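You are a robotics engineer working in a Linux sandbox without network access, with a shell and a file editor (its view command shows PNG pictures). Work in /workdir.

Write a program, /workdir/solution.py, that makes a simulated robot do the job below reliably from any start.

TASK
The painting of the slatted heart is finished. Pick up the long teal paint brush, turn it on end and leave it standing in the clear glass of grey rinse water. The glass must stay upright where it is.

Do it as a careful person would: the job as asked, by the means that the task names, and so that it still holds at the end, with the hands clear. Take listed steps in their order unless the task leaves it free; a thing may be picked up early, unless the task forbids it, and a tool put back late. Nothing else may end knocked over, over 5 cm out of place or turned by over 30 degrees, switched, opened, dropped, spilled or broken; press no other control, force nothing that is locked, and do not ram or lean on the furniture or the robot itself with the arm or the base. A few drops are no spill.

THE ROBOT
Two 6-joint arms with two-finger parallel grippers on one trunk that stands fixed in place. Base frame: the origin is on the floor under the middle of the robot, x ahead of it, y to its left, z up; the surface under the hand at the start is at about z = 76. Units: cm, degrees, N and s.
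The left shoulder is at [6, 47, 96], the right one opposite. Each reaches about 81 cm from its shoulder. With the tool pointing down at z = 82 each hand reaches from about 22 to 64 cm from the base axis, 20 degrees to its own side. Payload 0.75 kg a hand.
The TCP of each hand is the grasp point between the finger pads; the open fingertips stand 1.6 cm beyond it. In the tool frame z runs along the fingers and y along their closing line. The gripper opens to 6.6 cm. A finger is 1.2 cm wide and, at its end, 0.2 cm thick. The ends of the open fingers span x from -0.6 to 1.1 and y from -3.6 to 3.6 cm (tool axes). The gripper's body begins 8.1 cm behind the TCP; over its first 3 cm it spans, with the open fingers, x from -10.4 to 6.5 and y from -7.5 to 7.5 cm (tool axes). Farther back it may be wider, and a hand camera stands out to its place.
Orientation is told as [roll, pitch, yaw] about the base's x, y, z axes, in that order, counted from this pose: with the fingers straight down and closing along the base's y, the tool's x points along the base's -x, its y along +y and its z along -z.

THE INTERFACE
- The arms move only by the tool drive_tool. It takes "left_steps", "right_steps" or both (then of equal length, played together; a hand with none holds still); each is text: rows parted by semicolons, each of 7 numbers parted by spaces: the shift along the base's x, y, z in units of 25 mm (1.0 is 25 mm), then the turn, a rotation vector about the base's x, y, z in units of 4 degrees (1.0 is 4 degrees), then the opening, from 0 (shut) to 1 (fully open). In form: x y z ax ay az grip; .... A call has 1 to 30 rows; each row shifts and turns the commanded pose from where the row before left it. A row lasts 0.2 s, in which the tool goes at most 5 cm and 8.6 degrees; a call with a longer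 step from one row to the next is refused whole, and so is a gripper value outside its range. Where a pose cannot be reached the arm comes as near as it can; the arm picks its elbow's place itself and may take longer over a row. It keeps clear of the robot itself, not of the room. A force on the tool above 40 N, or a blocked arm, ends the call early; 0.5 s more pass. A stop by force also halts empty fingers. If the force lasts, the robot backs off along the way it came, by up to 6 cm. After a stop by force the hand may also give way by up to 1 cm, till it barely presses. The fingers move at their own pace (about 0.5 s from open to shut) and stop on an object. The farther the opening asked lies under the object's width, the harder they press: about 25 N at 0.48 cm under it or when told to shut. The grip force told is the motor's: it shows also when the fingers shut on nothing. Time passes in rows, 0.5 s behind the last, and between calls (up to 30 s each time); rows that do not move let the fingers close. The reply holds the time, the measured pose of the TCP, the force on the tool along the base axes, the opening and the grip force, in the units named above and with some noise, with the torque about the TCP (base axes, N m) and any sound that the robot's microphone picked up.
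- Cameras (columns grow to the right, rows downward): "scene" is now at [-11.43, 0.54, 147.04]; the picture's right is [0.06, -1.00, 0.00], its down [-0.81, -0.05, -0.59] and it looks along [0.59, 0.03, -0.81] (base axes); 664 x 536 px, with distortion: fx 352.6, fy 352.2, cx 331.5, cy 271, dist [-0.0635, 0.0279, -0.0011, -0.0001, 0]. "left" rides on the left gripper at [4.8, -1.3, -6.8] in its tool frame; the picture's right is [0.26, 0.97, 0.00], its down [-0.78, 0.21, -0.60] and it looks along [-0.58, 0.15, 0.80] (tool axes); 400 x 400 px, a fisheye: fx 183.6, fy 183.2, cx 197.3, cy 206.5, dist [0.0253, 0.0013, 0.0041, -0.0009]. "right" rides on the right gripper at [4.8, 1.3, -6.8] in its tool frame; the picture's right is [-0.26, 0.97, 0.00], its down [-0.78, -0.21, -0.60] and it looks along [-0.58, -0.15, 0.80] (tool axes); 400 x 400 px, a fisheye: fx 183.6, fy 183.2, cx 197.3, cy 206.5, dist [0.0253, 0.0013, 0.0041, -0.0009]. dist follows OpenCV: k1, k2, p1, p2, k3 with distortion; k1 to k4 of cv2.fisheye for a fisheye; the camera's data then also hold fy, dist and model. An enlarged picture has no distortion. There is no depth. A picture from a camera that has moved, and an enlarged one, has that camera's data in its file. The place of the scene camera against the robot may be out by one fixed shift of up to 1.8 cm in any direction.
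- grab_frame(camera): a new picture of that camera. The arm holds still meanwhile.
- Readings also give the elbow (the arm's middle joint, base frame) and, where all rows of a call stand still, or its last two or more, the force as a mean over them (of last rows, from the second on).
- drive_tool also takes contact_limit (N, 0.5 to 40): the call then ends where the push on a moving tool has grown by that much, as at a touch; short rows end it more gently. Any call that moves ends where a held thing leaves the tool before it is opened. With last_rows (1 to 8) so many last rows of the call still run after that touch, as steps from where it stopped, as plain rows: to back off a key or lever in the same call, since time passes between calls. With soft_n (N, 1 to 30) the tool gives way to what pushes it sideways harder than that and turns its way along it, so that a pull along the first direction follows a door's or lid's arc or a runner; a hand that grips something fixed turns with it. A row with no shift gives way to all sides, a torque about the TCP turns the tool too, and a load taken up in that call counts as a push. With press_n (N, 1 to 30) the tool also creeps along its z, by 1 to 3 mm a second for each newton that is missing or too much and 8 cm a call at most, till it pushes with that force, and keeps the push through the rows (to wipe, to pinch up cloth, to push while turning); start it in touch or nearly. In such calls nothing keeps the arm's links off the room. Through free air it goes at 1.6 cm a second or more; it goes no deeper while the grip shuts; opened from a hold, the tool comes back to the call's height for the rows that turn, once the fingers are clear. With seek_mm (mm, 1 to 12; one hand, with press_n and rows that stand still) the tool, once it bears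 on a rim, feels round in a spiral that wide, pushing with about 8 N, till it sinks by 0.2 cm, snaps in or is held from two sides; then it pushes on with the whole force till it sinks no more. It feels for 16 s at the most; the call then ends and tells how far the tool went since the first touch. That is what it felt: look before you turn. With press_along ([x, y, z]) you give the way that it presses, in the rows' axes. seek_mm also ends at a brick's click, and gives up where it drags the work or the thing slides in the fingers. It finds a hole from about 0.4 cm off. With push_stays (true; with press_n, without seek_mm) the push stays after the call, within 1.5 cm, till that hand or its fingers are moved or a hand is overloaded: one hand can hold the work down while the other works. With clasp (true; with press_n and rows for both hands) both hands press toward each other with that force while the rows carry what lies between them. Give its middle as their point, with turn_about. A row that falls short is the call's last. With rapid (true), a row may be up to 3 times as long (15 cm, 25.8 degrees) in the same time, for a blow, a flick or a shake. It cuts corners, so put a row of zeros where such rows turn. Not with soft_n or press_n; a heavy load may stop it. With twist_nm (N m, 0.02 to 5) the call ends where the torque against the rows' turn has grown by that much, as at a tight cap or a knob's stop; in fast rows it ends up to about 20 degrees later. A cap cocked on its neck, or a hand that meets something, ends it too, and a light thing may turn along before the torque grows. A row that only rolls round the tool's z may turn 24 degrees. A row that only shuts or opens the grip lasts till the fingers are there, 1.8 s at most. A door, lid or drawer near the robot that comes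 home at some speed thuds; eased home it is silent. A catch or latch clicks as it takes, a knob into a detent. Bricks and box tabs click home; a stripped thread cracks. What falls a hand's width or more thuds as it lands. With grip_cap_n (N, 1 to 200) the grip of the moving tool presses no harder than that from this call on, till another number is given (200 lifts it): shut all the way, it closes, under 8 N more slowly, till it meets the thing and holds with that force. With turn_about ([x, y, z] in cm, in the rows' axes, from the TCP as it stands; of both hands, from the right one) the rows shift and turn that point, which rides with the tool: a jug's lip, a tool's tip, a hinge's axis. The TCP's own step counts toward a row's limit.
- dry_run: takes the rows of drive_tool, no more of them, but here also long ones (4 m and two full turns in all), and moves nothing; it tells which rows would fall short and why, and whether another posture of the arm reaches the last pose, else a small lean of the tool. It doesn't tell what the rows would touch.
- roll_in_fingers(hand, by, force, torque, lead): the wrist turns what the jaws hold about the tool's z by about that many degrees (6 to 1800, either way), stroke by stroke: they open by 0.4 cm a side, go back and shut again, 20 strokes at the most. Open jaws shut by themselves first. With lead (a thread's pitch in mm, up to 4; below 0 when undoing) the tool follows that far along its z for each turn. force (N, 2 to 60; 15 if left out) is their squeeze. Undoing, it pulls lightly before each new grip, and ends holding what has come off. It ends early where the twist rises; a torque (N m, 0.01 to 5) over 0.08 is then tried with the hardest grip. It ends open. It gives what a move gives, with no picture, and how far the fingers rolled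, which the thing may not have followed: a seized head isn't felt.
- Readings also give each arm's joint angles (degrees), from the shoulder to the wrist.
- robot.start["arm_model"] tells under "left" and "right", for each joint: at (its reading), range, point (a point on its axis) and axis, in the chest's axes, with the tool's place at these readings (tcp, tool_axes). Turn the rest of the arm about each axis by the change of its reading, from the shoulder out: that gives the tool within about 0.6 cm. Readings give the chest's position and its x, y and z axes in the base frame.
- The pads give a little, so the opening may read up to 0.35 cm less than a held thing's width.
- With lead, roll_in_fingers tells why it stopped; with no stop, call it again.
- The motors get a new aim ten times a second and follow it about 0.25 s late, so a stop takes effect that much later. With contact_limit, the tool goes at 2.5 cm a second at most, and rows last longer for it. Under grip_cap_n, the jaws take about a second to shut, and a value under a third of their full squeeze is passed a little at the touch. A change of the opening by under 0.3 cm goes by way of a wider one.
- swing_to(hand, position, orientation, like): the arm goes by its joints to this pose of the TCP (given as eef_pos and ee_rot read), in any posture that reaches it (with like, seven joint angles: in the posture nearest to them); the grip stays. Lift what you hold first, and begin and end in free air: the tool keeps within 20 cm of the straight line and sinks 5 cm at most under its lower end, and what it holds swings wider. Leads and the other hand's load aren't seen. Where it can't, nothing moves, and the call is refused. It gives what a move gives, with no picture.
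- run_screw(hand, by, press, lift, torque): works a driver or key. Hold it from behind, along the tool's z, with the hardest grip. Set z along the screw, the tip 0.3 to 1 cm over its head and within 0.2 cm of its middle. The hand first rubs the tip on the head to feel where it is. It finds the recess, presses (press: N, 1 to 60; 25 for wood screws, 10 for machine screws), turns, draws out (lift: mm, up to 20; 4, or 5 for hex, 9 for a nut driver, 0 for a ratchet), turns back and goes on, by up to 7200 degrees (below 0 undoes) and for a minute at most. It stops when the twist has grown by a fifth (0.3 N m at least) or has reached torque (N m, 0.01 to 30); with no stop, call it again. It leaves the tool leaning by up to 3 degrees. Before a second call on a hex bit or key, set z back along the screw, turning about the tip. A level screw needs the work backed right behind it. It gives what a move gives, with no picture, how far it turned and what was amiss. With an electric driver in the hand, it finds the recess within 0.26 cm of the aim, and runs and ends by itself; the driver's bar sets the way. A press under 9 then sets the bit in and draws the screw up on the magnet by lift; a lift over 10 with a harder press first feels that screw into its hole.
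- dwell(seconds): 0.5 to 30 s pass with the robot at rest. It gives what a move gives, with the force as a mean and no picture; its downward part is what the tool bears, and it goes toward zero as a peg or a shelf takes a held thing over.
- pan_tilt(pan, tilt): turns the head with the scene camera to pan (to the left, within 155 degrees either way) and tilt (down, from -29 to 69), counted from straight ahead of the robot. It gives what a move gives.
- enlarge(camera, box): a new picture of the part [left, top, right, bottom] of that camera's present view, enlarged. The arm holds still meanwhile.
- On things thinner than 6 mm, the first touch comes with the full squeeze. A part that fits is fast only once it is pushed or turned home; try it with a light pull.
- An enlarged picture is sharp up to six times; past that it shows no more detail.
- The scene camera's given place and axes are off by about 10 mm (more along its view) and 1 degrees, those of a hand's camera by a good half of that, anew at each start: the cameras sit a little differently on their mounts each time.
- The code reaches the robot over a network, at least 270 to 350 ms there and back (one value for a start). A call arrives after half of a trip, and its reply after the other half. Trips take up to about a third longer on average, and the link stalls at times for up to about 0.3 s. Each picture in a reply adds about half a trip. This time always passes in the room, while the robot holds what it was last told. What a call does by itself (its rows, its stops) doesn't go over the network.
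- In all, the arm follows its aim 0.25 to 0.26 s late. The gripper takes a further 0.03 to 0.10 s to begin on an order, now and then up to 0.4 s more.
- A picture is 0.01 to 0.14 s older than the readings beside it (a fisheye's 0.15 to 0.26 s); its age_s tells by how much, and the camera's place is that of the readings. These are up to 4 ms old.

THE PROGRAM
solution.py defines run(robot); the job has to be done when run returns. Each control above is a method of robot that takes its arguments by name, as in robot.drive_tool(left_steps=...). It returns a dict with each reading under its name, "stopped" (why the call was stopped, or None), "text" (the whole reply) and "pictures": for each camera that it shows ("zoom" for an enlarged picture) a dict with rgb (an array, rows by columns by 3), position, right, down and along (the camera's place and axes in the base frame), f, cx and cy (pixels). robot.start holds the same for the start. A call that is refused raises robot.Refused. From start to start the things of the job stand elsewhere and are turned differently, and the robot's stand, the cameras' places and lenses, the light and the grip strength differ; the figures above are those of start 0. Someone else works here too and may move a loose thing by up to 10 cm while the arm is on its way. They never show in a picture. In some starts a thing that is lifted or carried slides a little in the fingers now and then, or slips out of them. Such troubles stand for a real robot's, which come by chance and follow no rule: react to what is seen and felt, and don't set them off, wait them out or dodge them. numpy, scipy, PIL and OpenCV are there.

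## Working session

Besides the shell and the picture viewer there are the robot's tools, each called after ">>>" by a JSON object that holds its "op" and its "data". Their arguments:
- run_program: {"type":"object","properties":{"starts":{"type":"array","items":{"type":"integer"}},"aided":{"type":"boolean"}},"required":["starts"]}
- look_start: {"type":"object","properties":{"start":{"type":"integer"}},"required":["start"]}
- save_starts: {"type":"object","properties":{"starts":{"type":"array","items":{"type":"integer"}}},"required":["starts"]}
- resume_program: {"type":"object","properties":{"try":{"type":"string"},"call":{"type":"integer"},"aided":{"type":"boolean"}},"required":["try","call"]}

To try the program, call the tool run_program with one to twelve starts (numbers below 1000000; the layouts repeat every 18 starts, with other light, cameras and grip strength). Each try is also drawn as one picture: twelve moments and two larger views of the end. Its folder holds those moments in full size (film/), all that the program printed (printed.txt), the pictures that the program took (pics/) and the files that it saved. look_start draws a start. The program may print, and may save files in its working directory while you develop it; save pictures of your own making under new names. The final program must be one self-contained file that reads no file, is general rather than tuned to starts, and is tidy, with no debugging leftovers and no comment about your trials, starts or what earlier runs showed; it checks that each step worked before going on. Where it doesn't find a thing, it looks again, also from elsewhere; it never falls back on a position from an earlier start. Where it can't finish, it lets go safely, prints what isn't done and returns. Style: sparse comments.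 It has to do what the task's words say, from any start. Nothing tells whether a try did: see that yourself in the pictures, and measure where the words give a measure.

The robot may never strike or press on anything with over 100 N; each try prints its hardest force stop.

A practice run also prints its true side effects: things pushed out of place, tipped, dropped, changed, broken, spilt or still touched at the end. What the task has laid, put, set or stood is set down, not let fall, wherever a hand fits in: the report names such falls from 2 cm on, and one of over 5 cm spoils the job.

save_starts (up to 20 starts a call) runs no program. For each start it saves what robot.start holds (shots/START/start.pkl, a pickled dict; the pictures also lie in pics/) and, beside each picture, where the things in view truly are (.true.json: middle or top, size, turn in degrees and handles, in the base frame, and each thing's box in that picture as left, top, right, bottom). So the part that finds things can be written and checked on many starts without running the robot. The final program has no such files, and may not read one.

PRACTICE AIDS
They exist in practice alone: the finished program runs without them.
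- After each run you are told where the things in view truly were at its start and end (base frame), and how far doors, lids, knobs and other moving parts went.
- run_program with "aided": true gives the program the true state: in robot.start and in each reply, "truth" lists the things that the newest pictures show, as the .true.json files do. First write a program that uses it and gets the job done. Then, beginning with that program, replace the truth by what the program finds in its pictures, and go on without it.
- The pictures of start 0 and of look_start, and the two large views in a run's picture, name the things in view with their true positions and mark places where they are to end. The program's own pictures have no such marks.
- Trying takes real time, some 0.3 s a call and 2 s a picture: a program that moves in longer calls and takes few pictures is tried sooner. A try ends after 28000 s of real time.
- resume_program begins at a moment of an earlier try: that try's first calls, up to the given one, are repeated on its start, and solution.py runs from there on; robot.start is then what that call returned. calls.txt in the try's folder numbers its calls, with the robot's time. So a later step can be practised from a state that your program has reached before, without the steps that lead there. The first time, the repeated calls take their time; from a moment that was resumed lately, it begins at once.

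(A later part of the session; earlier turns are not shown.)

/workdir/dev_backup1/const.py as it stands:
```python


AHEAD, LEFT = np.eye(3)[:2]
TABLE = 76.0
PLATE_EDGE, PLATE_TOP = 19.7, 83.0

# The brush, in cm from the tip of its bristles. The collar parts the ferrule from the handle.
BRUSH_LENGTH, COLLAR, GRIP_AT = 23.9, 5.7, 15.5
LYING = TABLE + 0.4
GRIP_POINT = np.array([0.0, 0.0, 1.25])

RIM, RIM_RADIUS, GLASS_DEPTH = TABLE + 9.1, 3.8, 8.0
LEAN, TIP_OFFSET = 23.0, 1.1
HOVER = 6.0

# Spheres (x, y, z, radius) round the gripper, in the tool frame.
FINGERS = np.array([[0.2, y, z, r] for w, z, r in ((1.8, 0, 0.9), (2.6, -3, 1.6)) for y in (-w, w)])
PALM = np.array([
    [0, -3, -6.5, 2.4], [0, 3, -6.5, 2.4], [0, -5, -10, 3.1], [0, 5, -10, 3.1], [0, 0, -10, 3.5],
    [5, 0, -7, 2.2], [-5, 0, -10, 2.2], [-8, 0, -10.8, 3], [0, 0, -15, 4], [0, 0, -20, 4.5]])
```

>>> {"op": "run_program", "data": {"starts": [720012,720013,720014,720015,720016,720017,720018,720020,720023,720026,720027,720032]}}

```text
start 720012: the program ran to its end; ended at 90 s after 51 calls; force stops 0; side effects: none; picture: runs/045_start720012/film.png
truly, at the start (base frame, cm): teal flat brush middle [44.1, -11.5, 76.4], turned 90.0 degrees; rinse glass middle [41.7, 11.1, 80.6], turned -150.0 degrees; pine plaque middle [58.0, 22.0, 76.6], turned -90.0 degrees; fine brush middle [59.9, 9.1, 76.4], turned -2.0 degrees; wide brush middle [61.0, 4.6, 76.5], turned 2.0 degrees; small wooden heart middle [52.9, 36.0, 76.3], turned -80.0 degrees
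truly, at the end (base frame, cm): teal flat brush middle [45.9, 11.4, 86.7], turned -177.0 degrees; rinse glass middle [41.7, 11.1, 80.6], turned -150.0 degrees; small wooden heart middle [52.9, 36.0, 76.3], turned -80.0 degrees; pine plaque middle [58.0, 22.0, 76.6], turned -90.0 degrees; fine brush middle [59.9, 9.1, 76.4], turned -2.0 degrees; wide brush middle [61.0, 4.6, 76.5], turned 2.0 degrees; wooden star middle [59.3, 42.6, 76.3], turned -70.0 degrees; wooden tag middle [66.0, 37.0, 76.3], turned -102.0 degrees; white paint lid middle [73.4, -10.3, 76.6], turned -90.0 degrees; sanding block middle [70.0, 20.0, 77.4], turned -85.0 degrees
The brush stands in the glass.

start 720013: the program ran to its end; ended at 91 s after 53 calls; force stops 0; side effects: none; picture: runs/045_start720013/film.png
truly, at the start (base frame, cm): teal flat brush middle [34.0, -21.0, 76.4], turned 36.0 degrees; rinse glass middle [37.8, 8.9, 80.6], turned -8.0 degrees; fine brush middle [64.9, 14.1, 76.4], turned -2.0 degrees; wide brush middle [66.0, 9.6, 76.5], turned 2.0 degrees; pine plaque middle [63.0, 27.0, 76.6], turned -90.0 degrees
truly, at the end (base frame, cm): teal flat brush middle [41.9, 10.2, 86.7], turned -166.0 degrees; rinse glass middle [37.8, 8.9, 80.6], turned -8.0 degrees; small wooden heart middle [57.9, 41.0, 76.3], turned -80.0 degrees; pine plaque middle [63.0, 27.0, 76.6], turned -90.0 degrees; wide brush middle [66.0, 9.6, 76.5], turned 2.0 degrees; fine brush middle [64.9, 14.1, 76.4], turned -2.0 degrees
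The brush stands in the glass.

start 720014: the program ran to its end; ended at 137 s after 77 calls; force stops 0; side effects: none; picture: runs/045_start720014/film.png
truly, at the start (base frame, cm): teal flat brush middle [52.0, -8.8, 76.4], turned -91.0 degrees; rinse glass middle [43.2, 2.2, 80.6], turned -178.0 degrees
truly, at the end (base frame, cm): teal flat brush middle [46.5, -0.5, 86.8], turned 145.0 degrees; rinse glass middle [43.2, 2.2, 80.6], turned -178.0 degrees; pine plaque middle [68.0, 22.0, 76.6], turned -90.0 degrees; small wooden heart middle [62.9, 36.0, 76.3], turned -80.0 degrees; fine brush middle [69.9, 9.1, 76.4], turned -2.0 degrees; wooden star middle [69.3, 42.6, 76.3], turned -70.0 degrees; wide brush middle [71.0, 4.6, 76.5], turned 2.0 degrees; wooden tag middle [76.0, 37.0, 76.3], turned -102.0 degrees; sanding block middle [80.0, 20.0, 77.4], turned -85.0 degrees
Setback: right arm: stopped in row 8 (right hand): the held thing left the tool; the commanded pose is now the measured one
The brush stands in the glass.

start 720015: the program ran to its end; ended at 115 s after 67 calls; force stops 0; side effects: none; picture: runs/045_start720015/film.png
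truly, at the start (base frame, cm): teal flat brush middle [37.0, -10.8, 76.4], turned 99.0 degrees; rinse glass middle [43.6, 11.1, 80.6], turned -21.0 degrees; pine plaque middle [63.0, 27.0, 76.6], turned -90.0 degrees; small wooden heart middle [57.9, 41.0, 76.3], turned -80.0 degrees; fine brush middle [64.9, 14.1, 76.4], turned -2.0 degrees; wide brush middle [66.0, 9.6, 76.5], turned 2.0 degrees
truly, at the end (base frame, cm): teal flat brush middle [47.8, 11.0, 86.8], turned 175.0 degrees; rinse glass middle [43.6, 11.1, 80.6], turned -21.0 degrees; small wooden heart middle [57.9, 41.0, 76.3], turned -80.0 degrees; pine plaque middle [63.0, 27.0, 76.6], turned -90.0 degrees; wide brush middle [66.0, 9.6, 76.5], turned 2.0 degrees; fine brush middle [64.9, 14.1, 76.4], turned -2.0 degrees; wooden star middle [64.3, 47.6, 76.3], turned -70.0 degrees; wooden tag middle [71.0, 42.0, 76.3], turned -102.0 degrees; white paint lid middle [78.4, -5.3, 76.6], turned -90.0 degrees; sanding block middle [75.0, 25.0, 77.4], turned -85.0 degrees
Setback: the brush is not where it was
The brush stands in the glass.

start 720016: the program ran to its end; ended at 90 s after 53 calls; force stops 0; side effects: none; picture: runs/045_start720016/film.png
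truly, at the start (base frame, cm): teal flat brush middle [36.4, -12.9, 76.4], turned 130.0 degrees; rinse glass middle [23.4, 10.2, 80.6], turned -84.0 degrees; pine plaque middle [58.0, 22.0, 76.6], turned -90.0 degrees; fine brush middle [59.9, 9.0, 76.4], turned -2.0 degrees; wide brush middle [61.0, 4.6, 76.5], turned 2.0 degrees; small wooden heart middle [52.9, 36.0, 76.3], turned -80.0 degrees
truly, at the end (base frame, cm): teal flat brush middle [27.6, 12.0, 87.3], turned -153.0 degrees; rinse glass middle [23.4, 10.2, 80.6], turned -84.0 degrees; fine brush middle [59.9, 9.0, 76.4], turned -2.0 degrees; wide brush middle [61.0, 4.6, 76.5], turned 2.0 degrees; pine plaque middle [58.0, 22.0, 76.6], turned -90.0 degrees
The brush stands in the glass.

start 720017: the program ran to its end; ended at 164 s after 90 calls; force stops 0; side effects: none; picture: runs/045_start720017/film.png
truly, at the start (base frame, cm): teal flat brush middle [31.7, -13.2, 76.4], turned 70.0 degrees; rinse glass middle [35.5, 29.5, 80.6], turned 82.0 degrees; pine plaque middle [58.0, 32.0, 76.6], turned -90.0 degrees; fine brush middle [59.9, 19.0, 76.4], turned -2.0 degrees; small wooden heart middle [52.9, 46.0, 76.3], turned -80.0 degrees; wide brush middle [61.0, 14.6, 76.5], turned 2.0 degrees
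truly, at the end (base frame, cm): teal flat brush middle [39.9, 30.8, 87.3], turned -164.0 degrees; rinse glass middle [35.5, 29.5, 80.6], turned 82.0 degrees; small wooden heart middle [52.9, 46.0, 76.3], turned -80.0 degrees; wooden star middle [59.3, 52.6, 76.3], turned -70.0 degrees; pine plaque middle [58.0, 32.0, 76.6], turned -90.0 degrees; fine brush middle [59.9, 19.0, 76.4], turned -2.0 degrees; wide brush middle [61.0, 14.6, 76.5], turned 2.0 degrees; wooden tag middle [66.0, 47.0, 76.3], turned -102.0 degrees
Setback: the brush has to be laid down and gripped anew
The brush stands in the glass.

start 720018: the program ran to its end; ended at 104 s after 58 calls; force stops 0; side effects: none; picture: runs/045_start720018/film.png
truly, at the start (base frame, cm): teal flat brush middle [50.6, -24.2, 76.4], turned 92.0 degrees; rinse glass middle [45.7, 16.6, 80.6], turned -152.0 degrees
truly, at the end (base frame, cm): teal flat brush middle [50.2, 15.6, 87.3], turned 167.0 degrees; rinse glass middle [45.7, 16.6, 80.6], turned -152.0 degrees; small wooden heart middle [62.9, 36.0, 76.3], turned -80.0 degrees; fine brush middle [69.9, 9.0, 76.4], turned -2.0 degrees; wide brush middle [71.0, 4.6, 76.5], turned 2.0 degrees; wooden star middle [69.3, 42.6, 76.3], turned -70.0 degrees; pine plaque middle [68.0, 22.0, 76.6], turned -90.0 degrees; wooden tag middle [76.0, 37.0, 76.3], turned -102.0 degrees
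The brush stands in the glass.

start 720020: the program ran to its end; ended at 91 s after 54 calls; force stops 0; side effects: none; picture: runs/045_start720020/film.png
truly, at the start (base frame, cm): teal flat brush middle [42.7, -15.9, 76.4], turned 4.0 degrees; rinse glass middle [40.0, 12.7, 80.6], turned 31.0 degrees
truly, at the end (base frame, cm): teal flat brush middle [44.1, 11.5, 86.9], turned 172.0 degrees; rinse glass middle [40.0, 12.7, 80.6], turned 31.0 degrees; small wooden heart middle [62.9, 46.0, 76.3], turned -80.0 degrees; pine plaque middle [68.0, 32.0, 76.6], turned -90.0 degrees
The brush stands in the glass.

start 720023: the program ran to its end; ended at 95 s after 53 calls; force stops 0; side effects: none; picture: runs/045_start720023/film.png
truly, at the start (base frame, cm): teal flat brush middle [33.8, -11.1, 76.4], turned -26.0 degrees; rinse glass middle [37.3, 8.2, 80.6], turned -134.0 degrees
truly, at the end (base frame, cm): teal flat brush middle [41.6, 6.8, 87.3], turned 165.0 degrees; rinse glass middle [37.3, 8.2, 80.6], turned -134.0 degrees; small wooden heart middle [57.9, 31.0, 76.3], turned -80.0 degrees; pine plaque middle [63.0, 17.0, 76.6], turned -90.0 degrees; fine brush middle [64.9, 4.1, 76.4], turned -2.0 degrees; wooden star middle [64.3, 37.6, 76.3], turned -70.0 degrees; wide brush middle [66.0, -0.4, 76.5], turned 2.0 degrees
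The brush stands in the glass.

start 720026: the program ran to its end; ended at 94 s after 55 calls; force stops 0; side effects: none; picture: runs/045_start720026/film.png
truly, at the start (base frame, cm): teal flat brush middle [32.9, -10.2, 76.4], turned -68.0 degrees; rinse glass middle [42.9, 8.5, 80.6], turned -65.0 degrees
truly, at the end (base frame, cm): teal flat brush middle [47.4, 7.5, 87.3], turned 169.0 degrees; rinse glass middle [42.9, 8.5, 80.6], turned -65.0 degrees; small wooden heart middle [57.9, 41.0, 76.3], turned -80.0 degrees; pine plaque middle [63.0, 27.0, 76.6], turned -90.0 degrees; fine brush middle [64.9, 14.1, 76.4], turned -2.0 degrees; wide brush middle [66.0, 9.6, 76.5], turned 2.0 degrees; wooden star middle [64.3, 47.6, 76.3], turned -70.0 degrees; slatted wooden heart middle [72.9, -21.8, 76.4], turned 154.0 degrees; white paint lid middle [78.4, -5.3, 76.6], turned -90.0 degrees; wooden tag middle [71.0, 42.0, 76.3], turned -102.0 degrees; sanding block middle [75.0, 25.0, 77.4], turned -85.0 degrees
The brush stands in the glass.

start 720027: the program ran to its end; ended at 731 s after 346 calls; force stops 1, the hardest at 40 N; side effects: teal brush is still touched; picture: runs/045_start720027/film.png
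truly, at the start (base frame, cm): teal flat brush middle [34.4, 9.3, 76.4], turned -30.0 degrees; rinse glass middle [52.0, 31.6, 80.6], turned 101.0 degrees; small wooden heart middle [57.9, 51.0, 76.3], turned -80.0 degrees; pine plaque middle [63.0, 37.0, 76.6], turned -90.0 degrees; wooden star middle [64.3, 57.6, 76.3], turned -70.0 degrees
truly, at the end (base frame, cm): teal flat brush middle [26.0, 12.1, 80.3], turned -3.0 degrees; rinse glass middle [52.0, 31.6, 80.6], turned 101.0 degrees
Setback: left arm: stopped in row 10 (left hand): the held thing left the tool; the commanded pose is now the measured one
Setback: left arm: stopped in row 11 (left hand): the held thing left the tool; the commanded pose is now the measured one
Setback: there is no room to grip the brush this way
Setback: the brush is not between the fingers
Setback: the fingers missed the brush
Setback: the fingers missed the brush
Setback: the brush is not between the fingers
Setback: the brush is not between the fingers
Setback: the fingers missed the brush
Setback: the fingers missed the brush
Setback: the fingers missed the brush
Setback: the fingers missed the brush
Setback: left arm: stopped in row 1 (left hand): the force on the tool passed its limit at 40 N (the readings are from after the stop); the commanded pose is now the measured one
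Setback: the fingers missed the brush
Setback: the fingers missed the brush
Setback: the fingers missed the brush
Not done: the brush does not stand in the glass.

start 720032: the program ran to its end; ended at 103 s after 57 calls; force stops 0; side effects: none; picture: runs/045_start720032/film.png
truly, at the start (base frame, cm): teal flat brush middle [52.0, -8.8, 76.4], turned -91.0 degrees; rinse glass middle [43.2, 2.2, 80.6], turned -178.0 degrees
truly, at the end (base frame, cm): teal flat brush middle [45.5, -1.3, 86.8], turned 124.0 degrees; rinse glass middle [43.2, 2.2, 80.6], turned -178.0 degrees; pine plaque middle [68.0, 22.0, 76.6], turned -90.0 degrees; small wooden heart middle [62.9, 36.0, 76.3], turned -80.0 degrees; fine brush middle [69.9, 9.1, 76.4], turned -2.0 degrees; wide brush middle [71.0, 4.6, 76.5], turned 2.0 degrees; sanding block middle [80.0, 20.0, 77.4], turned -85.0 degrees; wooden tag middle [76.0, 37.0, 76.3], turned -102.0 degrees
The brush stands in the glass.
```

View /workdir/runs/045_start720027/film.png

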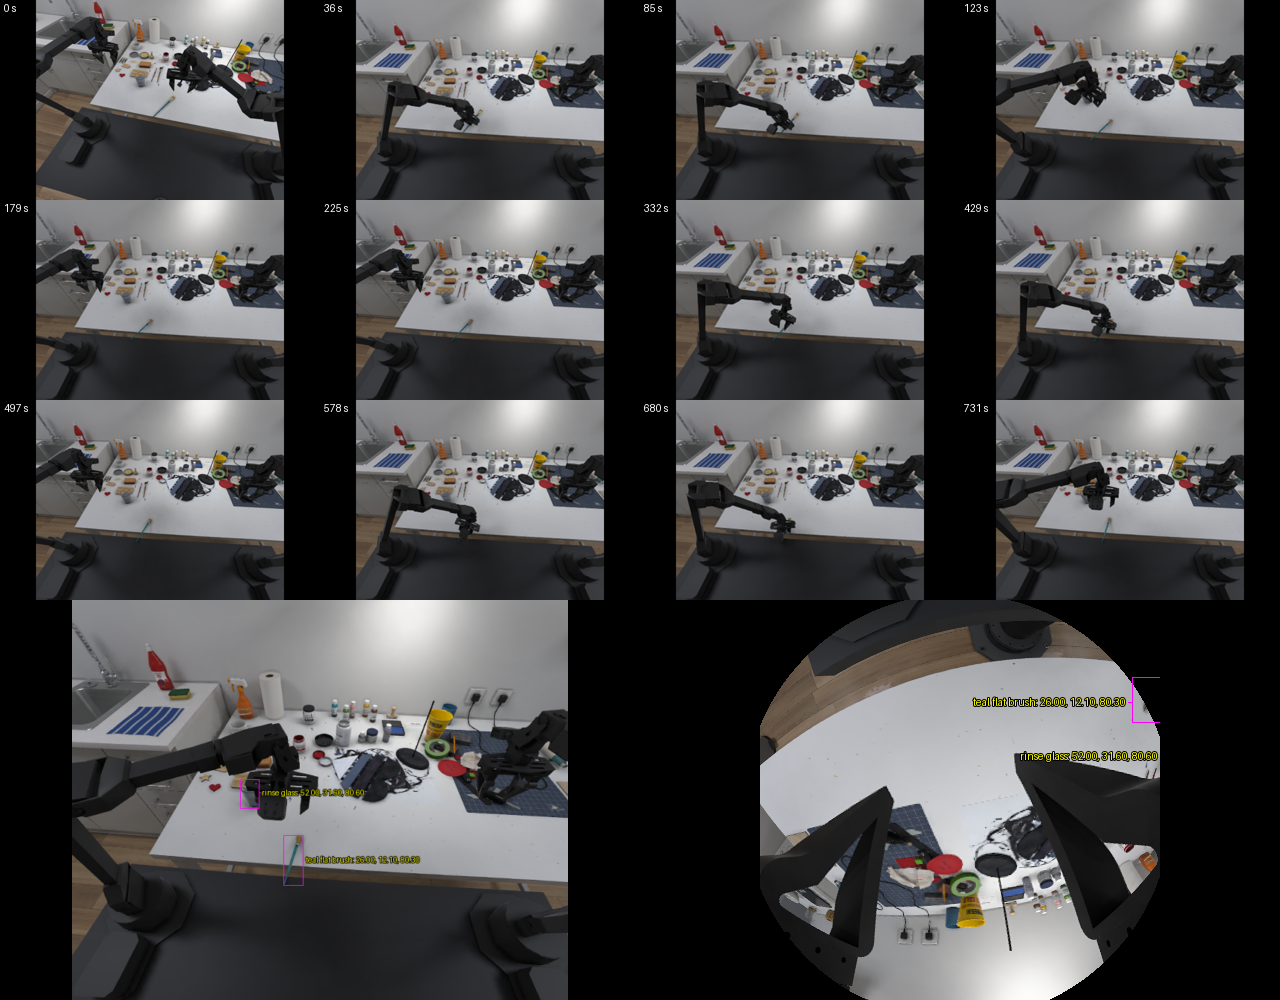

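```bash
cd /workdir; md5sum solution.py; cp solution.py /tmp/v3.py; awk '{printf "%s:%s %s | ", $1,$2,substr($4,1,5)}' runs/045_start720027/calls.txt | cut -c1-2600; echo; ls runs/045_start720027/pics | grep png | tr '\n' ' '
```

```text
91f767a94c213de63901845ab1b007e6  solution.py
1:3.0 drive | 2:8.0 drive | 3:9.4 pan_t | 4:9.8 grab_ | 5:18.6 drive | 6:21.5 drive | 7:21.8 grab_ | 8:23.7 drive | 9:24.8 drive | 10:25.1 grab_ | 11:26.6 drive | 12:28.2 drive | 13:29.4 drive | 14:30.7 drive | 15:32.0 drive | 16:33.2 drive | 17:34.5 drive | 18:34.8 grab_ | 19:36.3 drive | 20:37.5 drive | 21:39.4 drive | 22:42.0 drive | 23:44.1 drive | 24:45.8 drive | 25:47.4 drive | 26:54.5 drive | 27:57.3 drive | 28:57.6 grab_ | 29:66.7 drive | 30:69.5 drive | 31:69.8 grab_ | 32:71.7 drive | 33:73.0 drive | 34:73.4 grab_ | 35:74.8 drive | 36:76.5 drive | 37:77.7 drive | 38:79.0 drive | 39:80.2 drive | 40:81.5 drive | 41:82.7 drive | 42:83.1 grab_ | 43:84.5 drive | 44:85.8 drive | 45:87.6 drive | 46:90.6 drive | 47:92.7 drive | 48:94.1 drive | 49:95.8 drive | 50:102.8 drive | 51:105.8 drive | 52:106.1 grab_ | 53:116.4 drive | 54:119.3 drive | 55:119.6 grab_ | 56:120.9 drive | 57:123.1 drive | 58:125.2 drive | 59:132.3 drive | 60:135.2 drive | 61:135.5 grab_ | 62:147.1 drive | 63:150.0 drive | 64:150.3 grab_ | 65:152.2 drive | 66:153.2 drive | 67:153.6 grab_ | 68:155.1 drive | 69:156.8 drive | 70:158.0 drive | 71:159.2 drive | 72:160.5 drive | 73:161.7 drive | 74:162.1 grab_ | 75:163.4 drive | 76:167.1 drive | 77:168.7 drive | 78:175.8 drive | 79:178.7 drive | 80:179.0 grab_ | 81:190.0 drive | 82:192.9 drive | 83:193.2 grab_ | 84:195.1 drive | 85:196.2 drive | 86:196.5 grab_ | 87:198.1 drive | 88:199.9 drive | 89:201.2 drive | 90:202.4 drive | 91:203.6 drive | 92:204.9 drive | 93:205.2 grab_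 | 94:206.8 drive | 95:208.0 drive | 96:209.7 drive | 97:213.3 drive | 98:215.0 drive | 99:222.0 drive | 100:224.9 drive | 101:225.2 grab_ | 102:235.8 drive | 103:238.7 drive | 104:239.1 grab_ | 105:241.0 drive | 106:242.0 drive | 107:242.3 grab_ | 108:243.9 drive | 109:245.8 drive | 110:247.0 drive | 111:248.2 drive | 112:249.5 drive | 113:250.7 drive | 114:251.0 grab_ | 115:252.6 drive | 116:253.8 drive | 117:255.5 drive | 118:259.2 drive | 119:261.3 drive | 120:268.3 drive | 121:271.2 drive | 122:271.5 grab_ | 123:282.6 drive | 124:284.9 drive | 125:285.2 grab_ | 126:287.1 drive | 127:288.2 drive | 128:288.5 grab_ | 129:290.1 drive | 130:291.8 drive | 131:293.0 drive | 132:294.3 drive | 133:295.5 drive | 134:296.8 drive | 135:298.0 drive | 136:298.4 grab_ | 137:299.7 drive | 138:303.4 drive | 139:305.0 drive | 140:312.1 drive | 141:314.6 drive | 142:314.9 grab_ | 143:325.8 drive | 144:328.6 drive | 145:329.0 grab_ | 146:330.9 drive | 147:331.9 drive | 148:332.2 grab_ | 149:333.7 drive | 150:335.8 drive | 151:337.0 drive | 152:338.2 drive | 153:339.5 drive | 154:340

000_left.png 000_right.png 000_scene.png 005_scene.png 009_left.png 013_left.png 022_left.png 036_scene.png 040_left.png 044_left.png 053_left.png 067_scene.png 071_left.png 079_scene.png 083_left.png 086_left.png 094_left.png 102_scene.png 106_left.png 109_left.png 117_left.png 127_scene.png 131_left.png 134_left.png 141_left.png 151_scene.png 154_left.png 158_left.png 166_left.png 173_scene.png 176_left.png 180_left.png 187_left.png 194_scene.png 197_left.png 200_left.png 211_left.png 220_scene.png 223_left.png 226_left.png 234_left.png 243_scene.png 246_left.png 249_left.png 257_left.png 265_scene.png 268_left.png 271_left.png 282_left.png 291_scene.png 294_left.png 297_left.png 308_left.png 317_scene.png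 320_left.png 323_left.png 332_left.png 342_scene.png 345_left.png 348_left.png 358_left.png 367_scene.png 370_left.png 373_left.png 383_left.png 
```

```bash
cd /workdir && md5sum solution.py /tmp/v3.py && wc -l dev/*.py && cat dev/const.py && cat dev/job.py
```

```text
91f767a94c213de63901845ab1b007e6  solution.py
91f767a94c213de63901845ab1b007e6  /tmp/v3.py
  183 dev/arm.py
    7 dev/build.py
   13 dev/common.py
   21 dev/const.py
   86 dev/dbg.py
  104 dev/exp1.py
  442 dev/job.py
  134 dev/kin.py
   14 dev/mont.py
  134 dev/plan.py
  213 dev/see.py
   87 dev/view.py
 1438 total


AHEAD, LEFT = np.eye(3)[:2]
TABLE, MID_TABLE = 76.0, 39.0
PLATE_EDGE, PLATE_TOP = 19.7, 83.0

# The brush, in cm from the tip of its bristles. The collar parts the ferrule from the handle.
BRUSH_LENGTH, COLLAR, GRIP_AT = 23.9, 5.7, 15.5
LYING = TABLE + 0.4
GRIP_POINT = np.array([0.0, 0.0, 1.25])

RIM, RIM_RADIUS, GLASS_DEPTH = TABLE + 9.1, 3.8, 8.0
LEAN, TIP_OFFSET = 23.0, 1.1
HOVER = 8.0

# Spheres (x, y, z, radius) round the gripper, in the tool frame.
FINGERS = np.array([[0.2, y, z, r] for w, z, r in ((1.8, 0, 0.9), (2.6, -3, 1.6)) for y in (-w, w)])
PALM = np.array([
    *([x, y, -6, 2.4] for x in (-1.2, 1.2) for y in (-3.2, 3.2)),
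    [0, -5, -10, 3.1], [0, 5, -10, 3.1], [0, 0, -10, 3.5],
    [5, 0, -7, 2.2], [-5, 0, -10, 2.2], [-8, 0, -10.8, 3], [0, 0, -15, 4], [0, 0, -20, 4.5]])


class Job:
    def __init__(self, robot):
        self.robot = robot
        self.readings = dict(robot.start)
        self.arms = [Arm(robot, self.readings, name) for name in ("left", "right")]
        self.arm, self.free = self.arms
        self.scene = self.overview = View(robot.start["pictures"]["scene"])
        self.scene_error = np.zeros(3)
        self.glass = self.brush = self.grip = self.placing = self.watcher = None
        self.failed_lookouts, self.failed_grips = [], []

    def look(self, camera):
        view = View(self.robot.grab_frame(camera=camera)["pictures"][camera])
        if camera == "scene":
            view.eye -= self.scene_error
            self.scene = view
        return view

    def look_closely(self, camera, whole, point, radius):
        """An enlarged picture of what lies round a point in the camera's `whole` view."""
        middle = whole.project(point)[0]
        half = radius / whole.pixel_size(point)
        box = np.clip([middle - half, middle + half], 0, whole.size)
        if (box[1] - box[0]).min() < 20:
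            return whole
        reply = self.robot.enlarge(camera=camera, box=[int(v) for v in box.ravel()])
        view = View(reply["pictures"]["zoom"])
        view.eye = whole.eye.copy()
        return view

    def turn_head(self, pan, tilt):
        if np.abs(np.subtract(self.readings["head pan, tilt"], (pan, tilt))).max() > 2:
            self.readings.update(self.robot.pan_tilt(pan=pan, tilt=tilt))

    def travel(self, arm, goal):
        other = self.arms[arm is self.arms[0]]
        obstacles = other.bulk(other.joints())
        if self.placing and not arm.hold:
            # The brush may be standing in the glass, leaning any way.
            obstacles = np.vstack([obstacles, [*self.glass, 15]])
        arm.travel(goal, self.glass, obstacles)

    def travel_in_turn(self, moves):
        """Move the arms one after the other, in the order that leaves them more room."""
        def room(order):
            (first, goal), (second, then) = order
            return min(first.passing_gap(goal, second.bulk(second.joints())),
                       second.passing_gap(then, first.bulk(goal)), 4.0)

        dbg('order', [round(float(room(o)), 1) for o in (moves, moves[::-1])])  # dbg
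        for arm, goal in max(moves, moves[::-1], key=room):
            self.travel(arm, goal)

    def go_above(self, arm, x=33, aside=40):
        p = np.array([x, aside * np.sign(arm.chain.shoulder[1]), 106.0])
        if np.linalg.norm(arm.pose()[0] - p) > 4:
            arm.rise(104)
            self.travel(arm, arm.chain.solve(p, TOOL_DOWN))

    def table_views(self):
        """Views of the table, from the plainest to the most roundabout."""
        self.turn_head(5, 48)
        self.overview = self.look("scene")
        yield self.overview
        for x, y in product((32, 52), (-24, 0, 24)):
            yield self.look_closely("scene", self.scene, np.array([x, y, TABLE]), 26)
        for pan in (-25, 30):
            self.turn_head(pan, 55)
            view = self.look("scene")
            self.turn_head(5, 48)
            self.scene = self.overview
            yield view
        for arm, (x, aside) in product(self.arms[::-1], ((32, 22), (30, 2), (44, 14))):
            self.go_above(arm, x, aside)
            view = self.look(arm.name)
            self.go_above(arm)
            yield view

    def survey(self):
        """Find the glass and the lying brush."""
        self.watcher = None
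        for arm in self.arms:
            self.go_above(arm)
        brush = glass = None
        for view in self.table_views():
            if glass is None and (rim := find_rim(view, np.array([42, 5, RIM]), 42, view.fisheye)):
                glass = view.onto_plane(rim[0], RIM * UP, UP)
            if glass is not None:
                view = view.with_glass_dark(glass)
            brush = brush or find_brush(view, np.array([42, 0, LYING]), UP, 55)
            brush = dbg_blind(self, view, brush)  # dbg
            if brush and self.placing and crosses_rim(view, brush, self.glass):
                brush = None
            if brush and glass is not None:
                break
        else:
            raise Setback(f"the {'glass' if brush else 'brush'} is not to be seen")
        if not self.brush or np.linalg.norm(brush.collar - self.brush.collar) > 2:
            self.failed_grips = []
        self.brush, self.glass, self.placing = brush, glass, None
        dbg_survey(self, brush)  # dbg

    def look_down(self, leeway):
        """Correct the places of the brush and the glass by the picture of the nearing hand."""
        view, old = self.look(self.arm.name), self.brush
        seen = find_brush(view, old.collar - 6 * old.axis, UP, 20, old, least=5.0)
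        dbg_brush(self, old, seen)  # dbg
        shift = seen and (seen.collar - 9 * seen.axis) - (old.collar - 9 * old.axis)
        if not seen or degrees_between(seen.axis, old.axis) > 20 or np.linalg.norm(shift) > leeway:
            raise Setback("the brush is not where it was")
        # A small shift is the cameras' own error and holds for the glass too; a large one is a move.
        shift *= min(1, 0.4 * leeway / (np.linalg.norm(shift) + 1e-9))
        if np.linalg.norm((self.glass - view.eye)[:2]) < 20 and view.eye[2] > RIM + 8:
            if rim := find_rim(view, self.glass, 5, loose=True):
                dbg('  rim from hand', rim[0] - self.glass, view.onto_plane(rim[0], RIM * UP, UP) - self.glass, 'brush shift', shift)  # dbg
                shift = (rim[0] - self.glass) * [1, 1, 0]
        self.brush, self.glass, self.scene_error = seen, self.glass + shift, self.scene_error - shift

    def approach(self):
        """Bring the open fingers down to the brush, looking again at each stage."""
        arm = self.arm
        p, R, q = grasp_pose(arm, self.brush, self.grip)
        arm.opening = 0.7
        self.travel(arm, arm.chain.nearest(p + 14 * UP, R, q, q[2] - 5)[2])
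        for leeway, height, opening in ((7.0, 6.0, 0.6), (3.0, 2.4, 0.5)):
            self.look_down(leeway)
            p, R, q = grasp_pose(arm, self.brush, self.grip, arm.joints())
            if q is None or clearance(arm.balls(q), self.glass) < 0.5:
                raise Setback("there is no room to grip the brush this way")
            arm.opening = opening
            arm.move(p + (height + 1.5 * np.hypot(*R[2, :2])) * UP, R, tries=2, tolerance=0.35)

    def touch_table(self):
        """Feel for the table in small steps and leave the fingertips resting lightly on it."""
        arm, friction = self.arm, 6.0
        step = max(arm.height_over_table() - 1.1, 0.35)
        for _ in range(20):
            before = arm.pose()[0][2]
            arm.shift(-step * UP, speed=0.4, rest=1)
            push, step = arm.read("ft_force")[2], 0.35
            # The joints' friction reads as a push too, also while the hand sinks freely.
            if before - arm.pose()[0][2] > 0.25:
                friction = np.clip(push, 6, 12)
            elif push > (friction + 5 if arm.height_over_table() < 1.3 else 22):
                arm.shift(0.6 * UP, rest=1)
                return
        raise Setback("the fingers did not find the table")

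    def pick(self):
        arm = self.arm
        self.failed_grips.append((arm, self.grip))
        self.approach()
        self.touch_table()
        brush, view = self.brush, self.look(arm.name)
        seen = find_brush(view, brush.collar - 9 * brush.axis, UP, 12, brush, least=4.0)
        dbg_brush(self, brush, seen)  # dbg
        p, R = arm.pose()
        if not seen or abs((p + R @ GRIP_POINT - seen.collar) @ np.cross(UP, seen.axis)) > 1.3:
            raise Setback("the brush is not between the fingers")
        arm.fingers(0.24)
        if self.grip.roll:
            # The lower finger of a tilted hand rises as it shuts, so the hand has to follow it down.
            arm.shift(-1.3 * abs(R[2, 1]) * UP, rest=1)
        for _ in range(3):
            arm.fingers(0.0)
            if arm.read("grip_force") > 9:
                break
            arm.fingers(0.24)
        if not arm.grips_something() or arm.read("grip_width") > 1.1:
            raise Setback("the fingers missed the brush")
        arm.hold = fresh_hold(self.grip)
        gaps = (brush_line(seen) - self.glass) * [1, 1, 0]
        gap = min(gaps, key=np.linalg.norm)
        arm.shift(5 * UP + unit(gap) * excess(RIM_RADIUS + 3 - np.linalg.norm(gap)), speed=1.0)
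        self.failed_grips.pop()

    def held_brush(self):
        p, R = self.arm.pose()
        axis = R @ self.arm.hold.axis
        return Brush(p + R @ tip_in_tool(self.arm.hold) - COLLAR * axis, axis, 0.0, False)

    def sight(self, camera, whole, like, plane=None):
        """(view, brush) from one camera, with the view set right by the glass's rim; or None."""
        focus = 0.5 * (self.glass + like.collar - 3 * like.axis)
        radius = 12 + 0.3 * np.linalg.norm(like.collar - self.glass)
        found = []
        for reach in (7, 15):
            view = self.look_closely(camera, whole, focus, radius) if reach == 7 else self.look(camera)
            rim = find_rim(view, self.glass, reach, whole.fisheye)
            if rim:
                view = view.anchored(*rim, self.glass)
                brush = find_raised_brush(view, like, plane)
                dbg_sight(self, camera, view, rim, brush)  # dbg
                if brush:
                    found.append((view, brush))
                    if brush.score > 10:
                        break
        return max(found, key=lambda sight: sight[1].score, default=None)

    def sights(self, like, plane=None):
        return [self.sight("scene", self.scene, like, plane),
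                self.sight(self.free.name, self.watcher, like, plane)]

    def measure(self):
        """Update the hold and the glass's place from both cameras; how many of them saw both."""
        (p, R), old = self.arm.pose(), self.arm.hold
        sights = [s for s in self.sights(self.held_brush(), R[:, 1]) if s]
        pivot = np.arctan2(old.axis[2], old.axis[0])

        def unpack(x):
            return Hold(unit([np.cos(x[0]), x[1], np.sin(x[0])]), x[2]), x[3:]

        def misses(x):
            hold, shift = unpack(x)
            axis = R @ hold.axis
            collar = p + R @ tip_in_tool(hold) - COLLAR * axis - shift
            terms = [(x[0] - pivot) / 0.7, x[1] / 0.06, (x[2] - old.length) / 1.2,
                     *shift[:2] / 4, (self.glass[2] + shift[2] - RIM) / 0.8]
            for view, brush in sights:
                along, across = sight_planes(view, brush)
                slide = (collar - view.eye) @ across
                terms += [(collar - view.eye) @ along / 0.15, axis @ along / 0.02,
                          slide / 0.2 if brush.collar_seen else softened(slide)]
            return terms

        fit = min((least_squares(misses, [pivot + more, 0, old.length, 0, 0, 0])
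                   for more in (0.0, 0.9)), key=lambda f: f.cost)
        dbg('  fit cost', round(fit.cost, 1), 'n', len(sights))  # dbg
        if fit.cost > 25:
            return 0
        self.arm.hold, shift = unpack(fit.x)
        dbg_measure(self, shift)  # dbg
        self.glass = self.glass + shift
        return len(sights)

    def post_watcher(self, holder_goal=None):
        """Take the free hand's camera to a new lookout."""
        failed = self.failed_lookouts
        failed.append(self.free.joints())
        q = plan_watching(self.free, self.arm, self.placing, self.glass, self.scene.eye, failed)
        if q is None:
            raise Setback("the free hand cannot get a view of the glass")
        failed.append(q)
        if holder_goal is None:
            self.travel(self.free, q)
        else:
            self.travel_in_turn([(self.free, q), (self.arm, holder_goal)])
        failed.pop()
        self.watcher = self.look(self.free.name)

    def tip_error(self, height):
        p, R = self.arm.pose()
        return tip_goal(self.glass, self.placing.lean, height) - p - R @ tip_in_tool(self.arm.hold)

    def lean_error(self):
        return degrees_between(self.held_brush().axis, leaning(self.placing.lean))

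    def lift_clear(self):
        self.arm.rise(RIM + self.arm.hold.length + 3)

    def hover(self):
        """Turn the brush on end and bring it over the glass."""
        arm, planned_for = self.arm, None
        self.lift_clear()
        for _ in range(10):
            moved = planned_for is None or np.linalg.norm(self.glass - planned_for) > 5
            if moved or self.lean_error() > 8:
                placing = plan_placing(arm, arm.hold, self.glass, self.scene.eye, arm.joints())
                if placing.R is None:
                    raise Setback("the glass is out of reach with the brush held this way")
                self.placing = placing
                if moved:
                    planned_for = self.glass
                    self.post_watcher(placing.hover)
                else:
                    self.travel(arm, placing.hover)
            lean = self.placing.lean
            R = cv2.Rodrigues(np.cross(self.held_brush().axis, leaning(lean)))[0] @ arm.pose()[1]
            arm.move(tip_goal(self.glass, lean, HOVER - 2) - R @ tip_in_tool(arm.hold), R, tries=2)
            dbg_hover(self)  # dbg
            if self.measure() < 2:
                if self.lean_error() <= 8:
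                    self.post_watcher()
            elif self.lean_error() < 4 and np.linalg.norm(self.tip_error(HOVER - 2)) < 2:
                return
        raise Setback("the brush could not be lined up with the glass")

    def lower(self):
        """Lower the bristles to the floor of the glass; False if the brush must be lined up anew."""
        arm = self.arm
        for height in (1.5, -2.5, 2.5 - GLASS_DEPTH, 0.3 - GLASS_DEPTH):
            for _ in range(3):
                arm.move(arm.pose()[0] + self.tip_error(height), speed=0.8, tries=3)
                dbg_hover(self, height)  # dbg
                seen = self.measure()
                error = self.tip_error(height)
                if self.lean_error() > 9 or np.hypot(*error[:2]) > 2.5 or (height > 0 and seen < 2):
                    return False
                if np.hypot(*error[:2]) < 0.8 and error[2] > -0.5:
                    break
        return True

    def let_go(self):
        """Ease the brush onto the rim, then draw the fingers back from it."""
        arm = self.arm
        arm.hold = None
        for opening in (0.2, 0.35, 0.6, 1.0):
            if opening > arm.opening:
                arm.fingers(opening, rest=2)
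        dbg_state(self, 'open')  # dbg
        _, R = arm.pose()
        arm.shift(1.2 * R[:, 1] * (R[:, 1] @ self.placing.lean), speed=0.6)
        arm.shift(12 * unit(-R[:, 2] + UP * excess(0.2 + R[2, 2])), speed=1.2)
        arm.rise(108)
        dbg_state(self, 'back')  # dbg

    def stand_brush(self):
        for _ in range(3):
            self.hover()
            if self.lower():
                return self.let_go()
            self.arm.shift(UP * excess(RIM + self.arm.hold.length + HOVER - self.arm.pose()[0][2]), speed=1.0)
        raise Setback("the brush could not be lowered into the glass")

    def stands_in_glass(self):
        """Whether two views show the brush rising steeply from inside the rim."""
        axis = leaning(self.placing.lean, 32)
        like = Brush(self.glass + 3.2 * self.placing.lean + 3 * axis, axis, 0.0, False)
        for count in range(0 if self.watcher else 2, 4):
            if count > 0:
                self.go_above(self.arm)
            if count > 1:
                self.post_watcher()
            sights = self.sights(like)
            if all(sights):
                normals = np.array([sight_planes(*s)[0] for s in sights])
                offsets = [n @ (view.eye - self.glass) for n, (view, _) in zip(normals, sights)]
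                crossing = np.linalg.lstsq(normals[:, :2], offsets, rcond=None)[0]
                axis = unit(np.cross(*normals))
                dbg('final crossing', crossing.round(2), 'lean', np.degrees(np.arccos(abs(axis[2]))).round(1))  # dbg
                if dbg_deny(self): break  # dbg
                if np.hypot(*crossing) < RIM_RADIUS + 0.5 and abs(axis[2]) > 0.65:
                    return True
            if count and (all(sights) or not any(sights)):
                break
        return False

    def spare_spot(self, grip):
        """A bare place on the table from which the better placed hand can take the brush; or None."""
        taker = self.arms[np.argmin(plain_placing_costs(self.arms, self.glass, self.scene.eye))]
        best, least = None, np.inf
        for x, y, yaw in product((32, 38, 44), range(-24, 25, 6), range(0, 360, 45)):
            axis = heading(yaw)
            spot = Brush(np.array([x, y, LYING]) + 6 * axis, axis, 0.0, False)
            line = brush_line(spot)
            cost = excess(14 - np.linalg.norm((line - self.glass)[:, :2], axis=1).min())
            cost += 0.03 * np.hypot(x - MID_TABLE, y) + 0.5 * excess(28 - line[:, 0].min())
            if cost < least and is_bare_table(self.overview, spot, self.brush):
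                p, R, q = grasp_pose(self.arm, spot, grip)
                if q is None:
                    continue
                cost += self.arm.strain(q, self.glass)
                for pose in laying_arc(p, R, spot, grip)[:9:4]:
                    cost += min(0.3 * self.arm.strain(self.arm.chain.solve(*pose), self.glass), 3)
                cost += min(taker.strain(grasp_pose(taker, spot, PLAIN_GRIP)[2], self.glass), 8)
                if cost < least:
                    best, least = spot, cost
        return best

    def lay_down(self):
        arm, self.placing = self.arm, None
        self.lift_clear()
        grip = self.grip._replace(roll=0)
        spot = self.spare_spot(grip)
        if spot is None:
            spot, grip = self.brush, self.grip
        p, R, q = grasp_pose(arm, spot, grip)
        if q is None:
            raise Setback("there is no place to lay the brush down")
        self.go_above(self.free)
        arc = laying_arc(p, R, spot, grip)
        for pose in arc[::-1]:
            q = arm.chain.nearest(*pose, q, 40)[2]
        dbg('lay', spot.collar - 6.25 * spot.axis, spot.axis, q)  # dbg
        self.travel(arm, q)
        arm.drive(arc, speed=1.2, bend=40)
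        self.touch_table()
        arm.hold = None
        arm.fingers(0.4, rest=2)

    def free_hands(self):
        """From any state, get both hands empty, open and raised."""
        arm = self.arm
        if arm.hold and arm.grips_something():
            self.lay_down()
        elif self.placing and np.linalg.norm((arm.pose()[0] - self.glass)[:2]) < 10:
            self.let_go()
        arm.hold = None
        if arm.opening < 1:
            arm.fingers(max(arm.opening, 0.4))
            arm.rise(104)
            arm.fingers(1.0)

    def attempt(self):
        self.free_hands()
        if self.placing and self.stands_in_glass():
            return
        self.survey()
        plan = plan_grip(self.arms, self.brush, self.glass, self.scene.eye, self.failed_grips)
        plan = dbg_plan(self, plan)  # dbg
        if not plan:
            raise Setback("the brush lies out of reach")
        self.arm, self.grip, direct = plan
        self.free = self.arms[self.arm is self.arms[0]]
        self.pick()
        dbg_picked(self)  # dbg
        if not direct:
            raise Setback("the brush has to be laid down and gripped anew")
        self.stand_brush()
        if not self.stands_in_glass():
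            raise Setback("the brush is not seen standing in the glass")


def run(robot):
    robot = dbg_wrap(robot)  # dbg
    job = Job(robot)
    for _ in range(16):
        try:
            job.attempt()
            print("The brush stands in the glass.")
            return
        except (Setback, robot.Refused) as trouble:
            print(f"Setback: {trouble}")
    for _ in range(3):
        try:
            job.free_hands()
            break
        except (Setback, robot.Refused) as trouble:
            print(f"Setback: {trouble}")
    print("Not done: the brush does not stand in the glass.")
```

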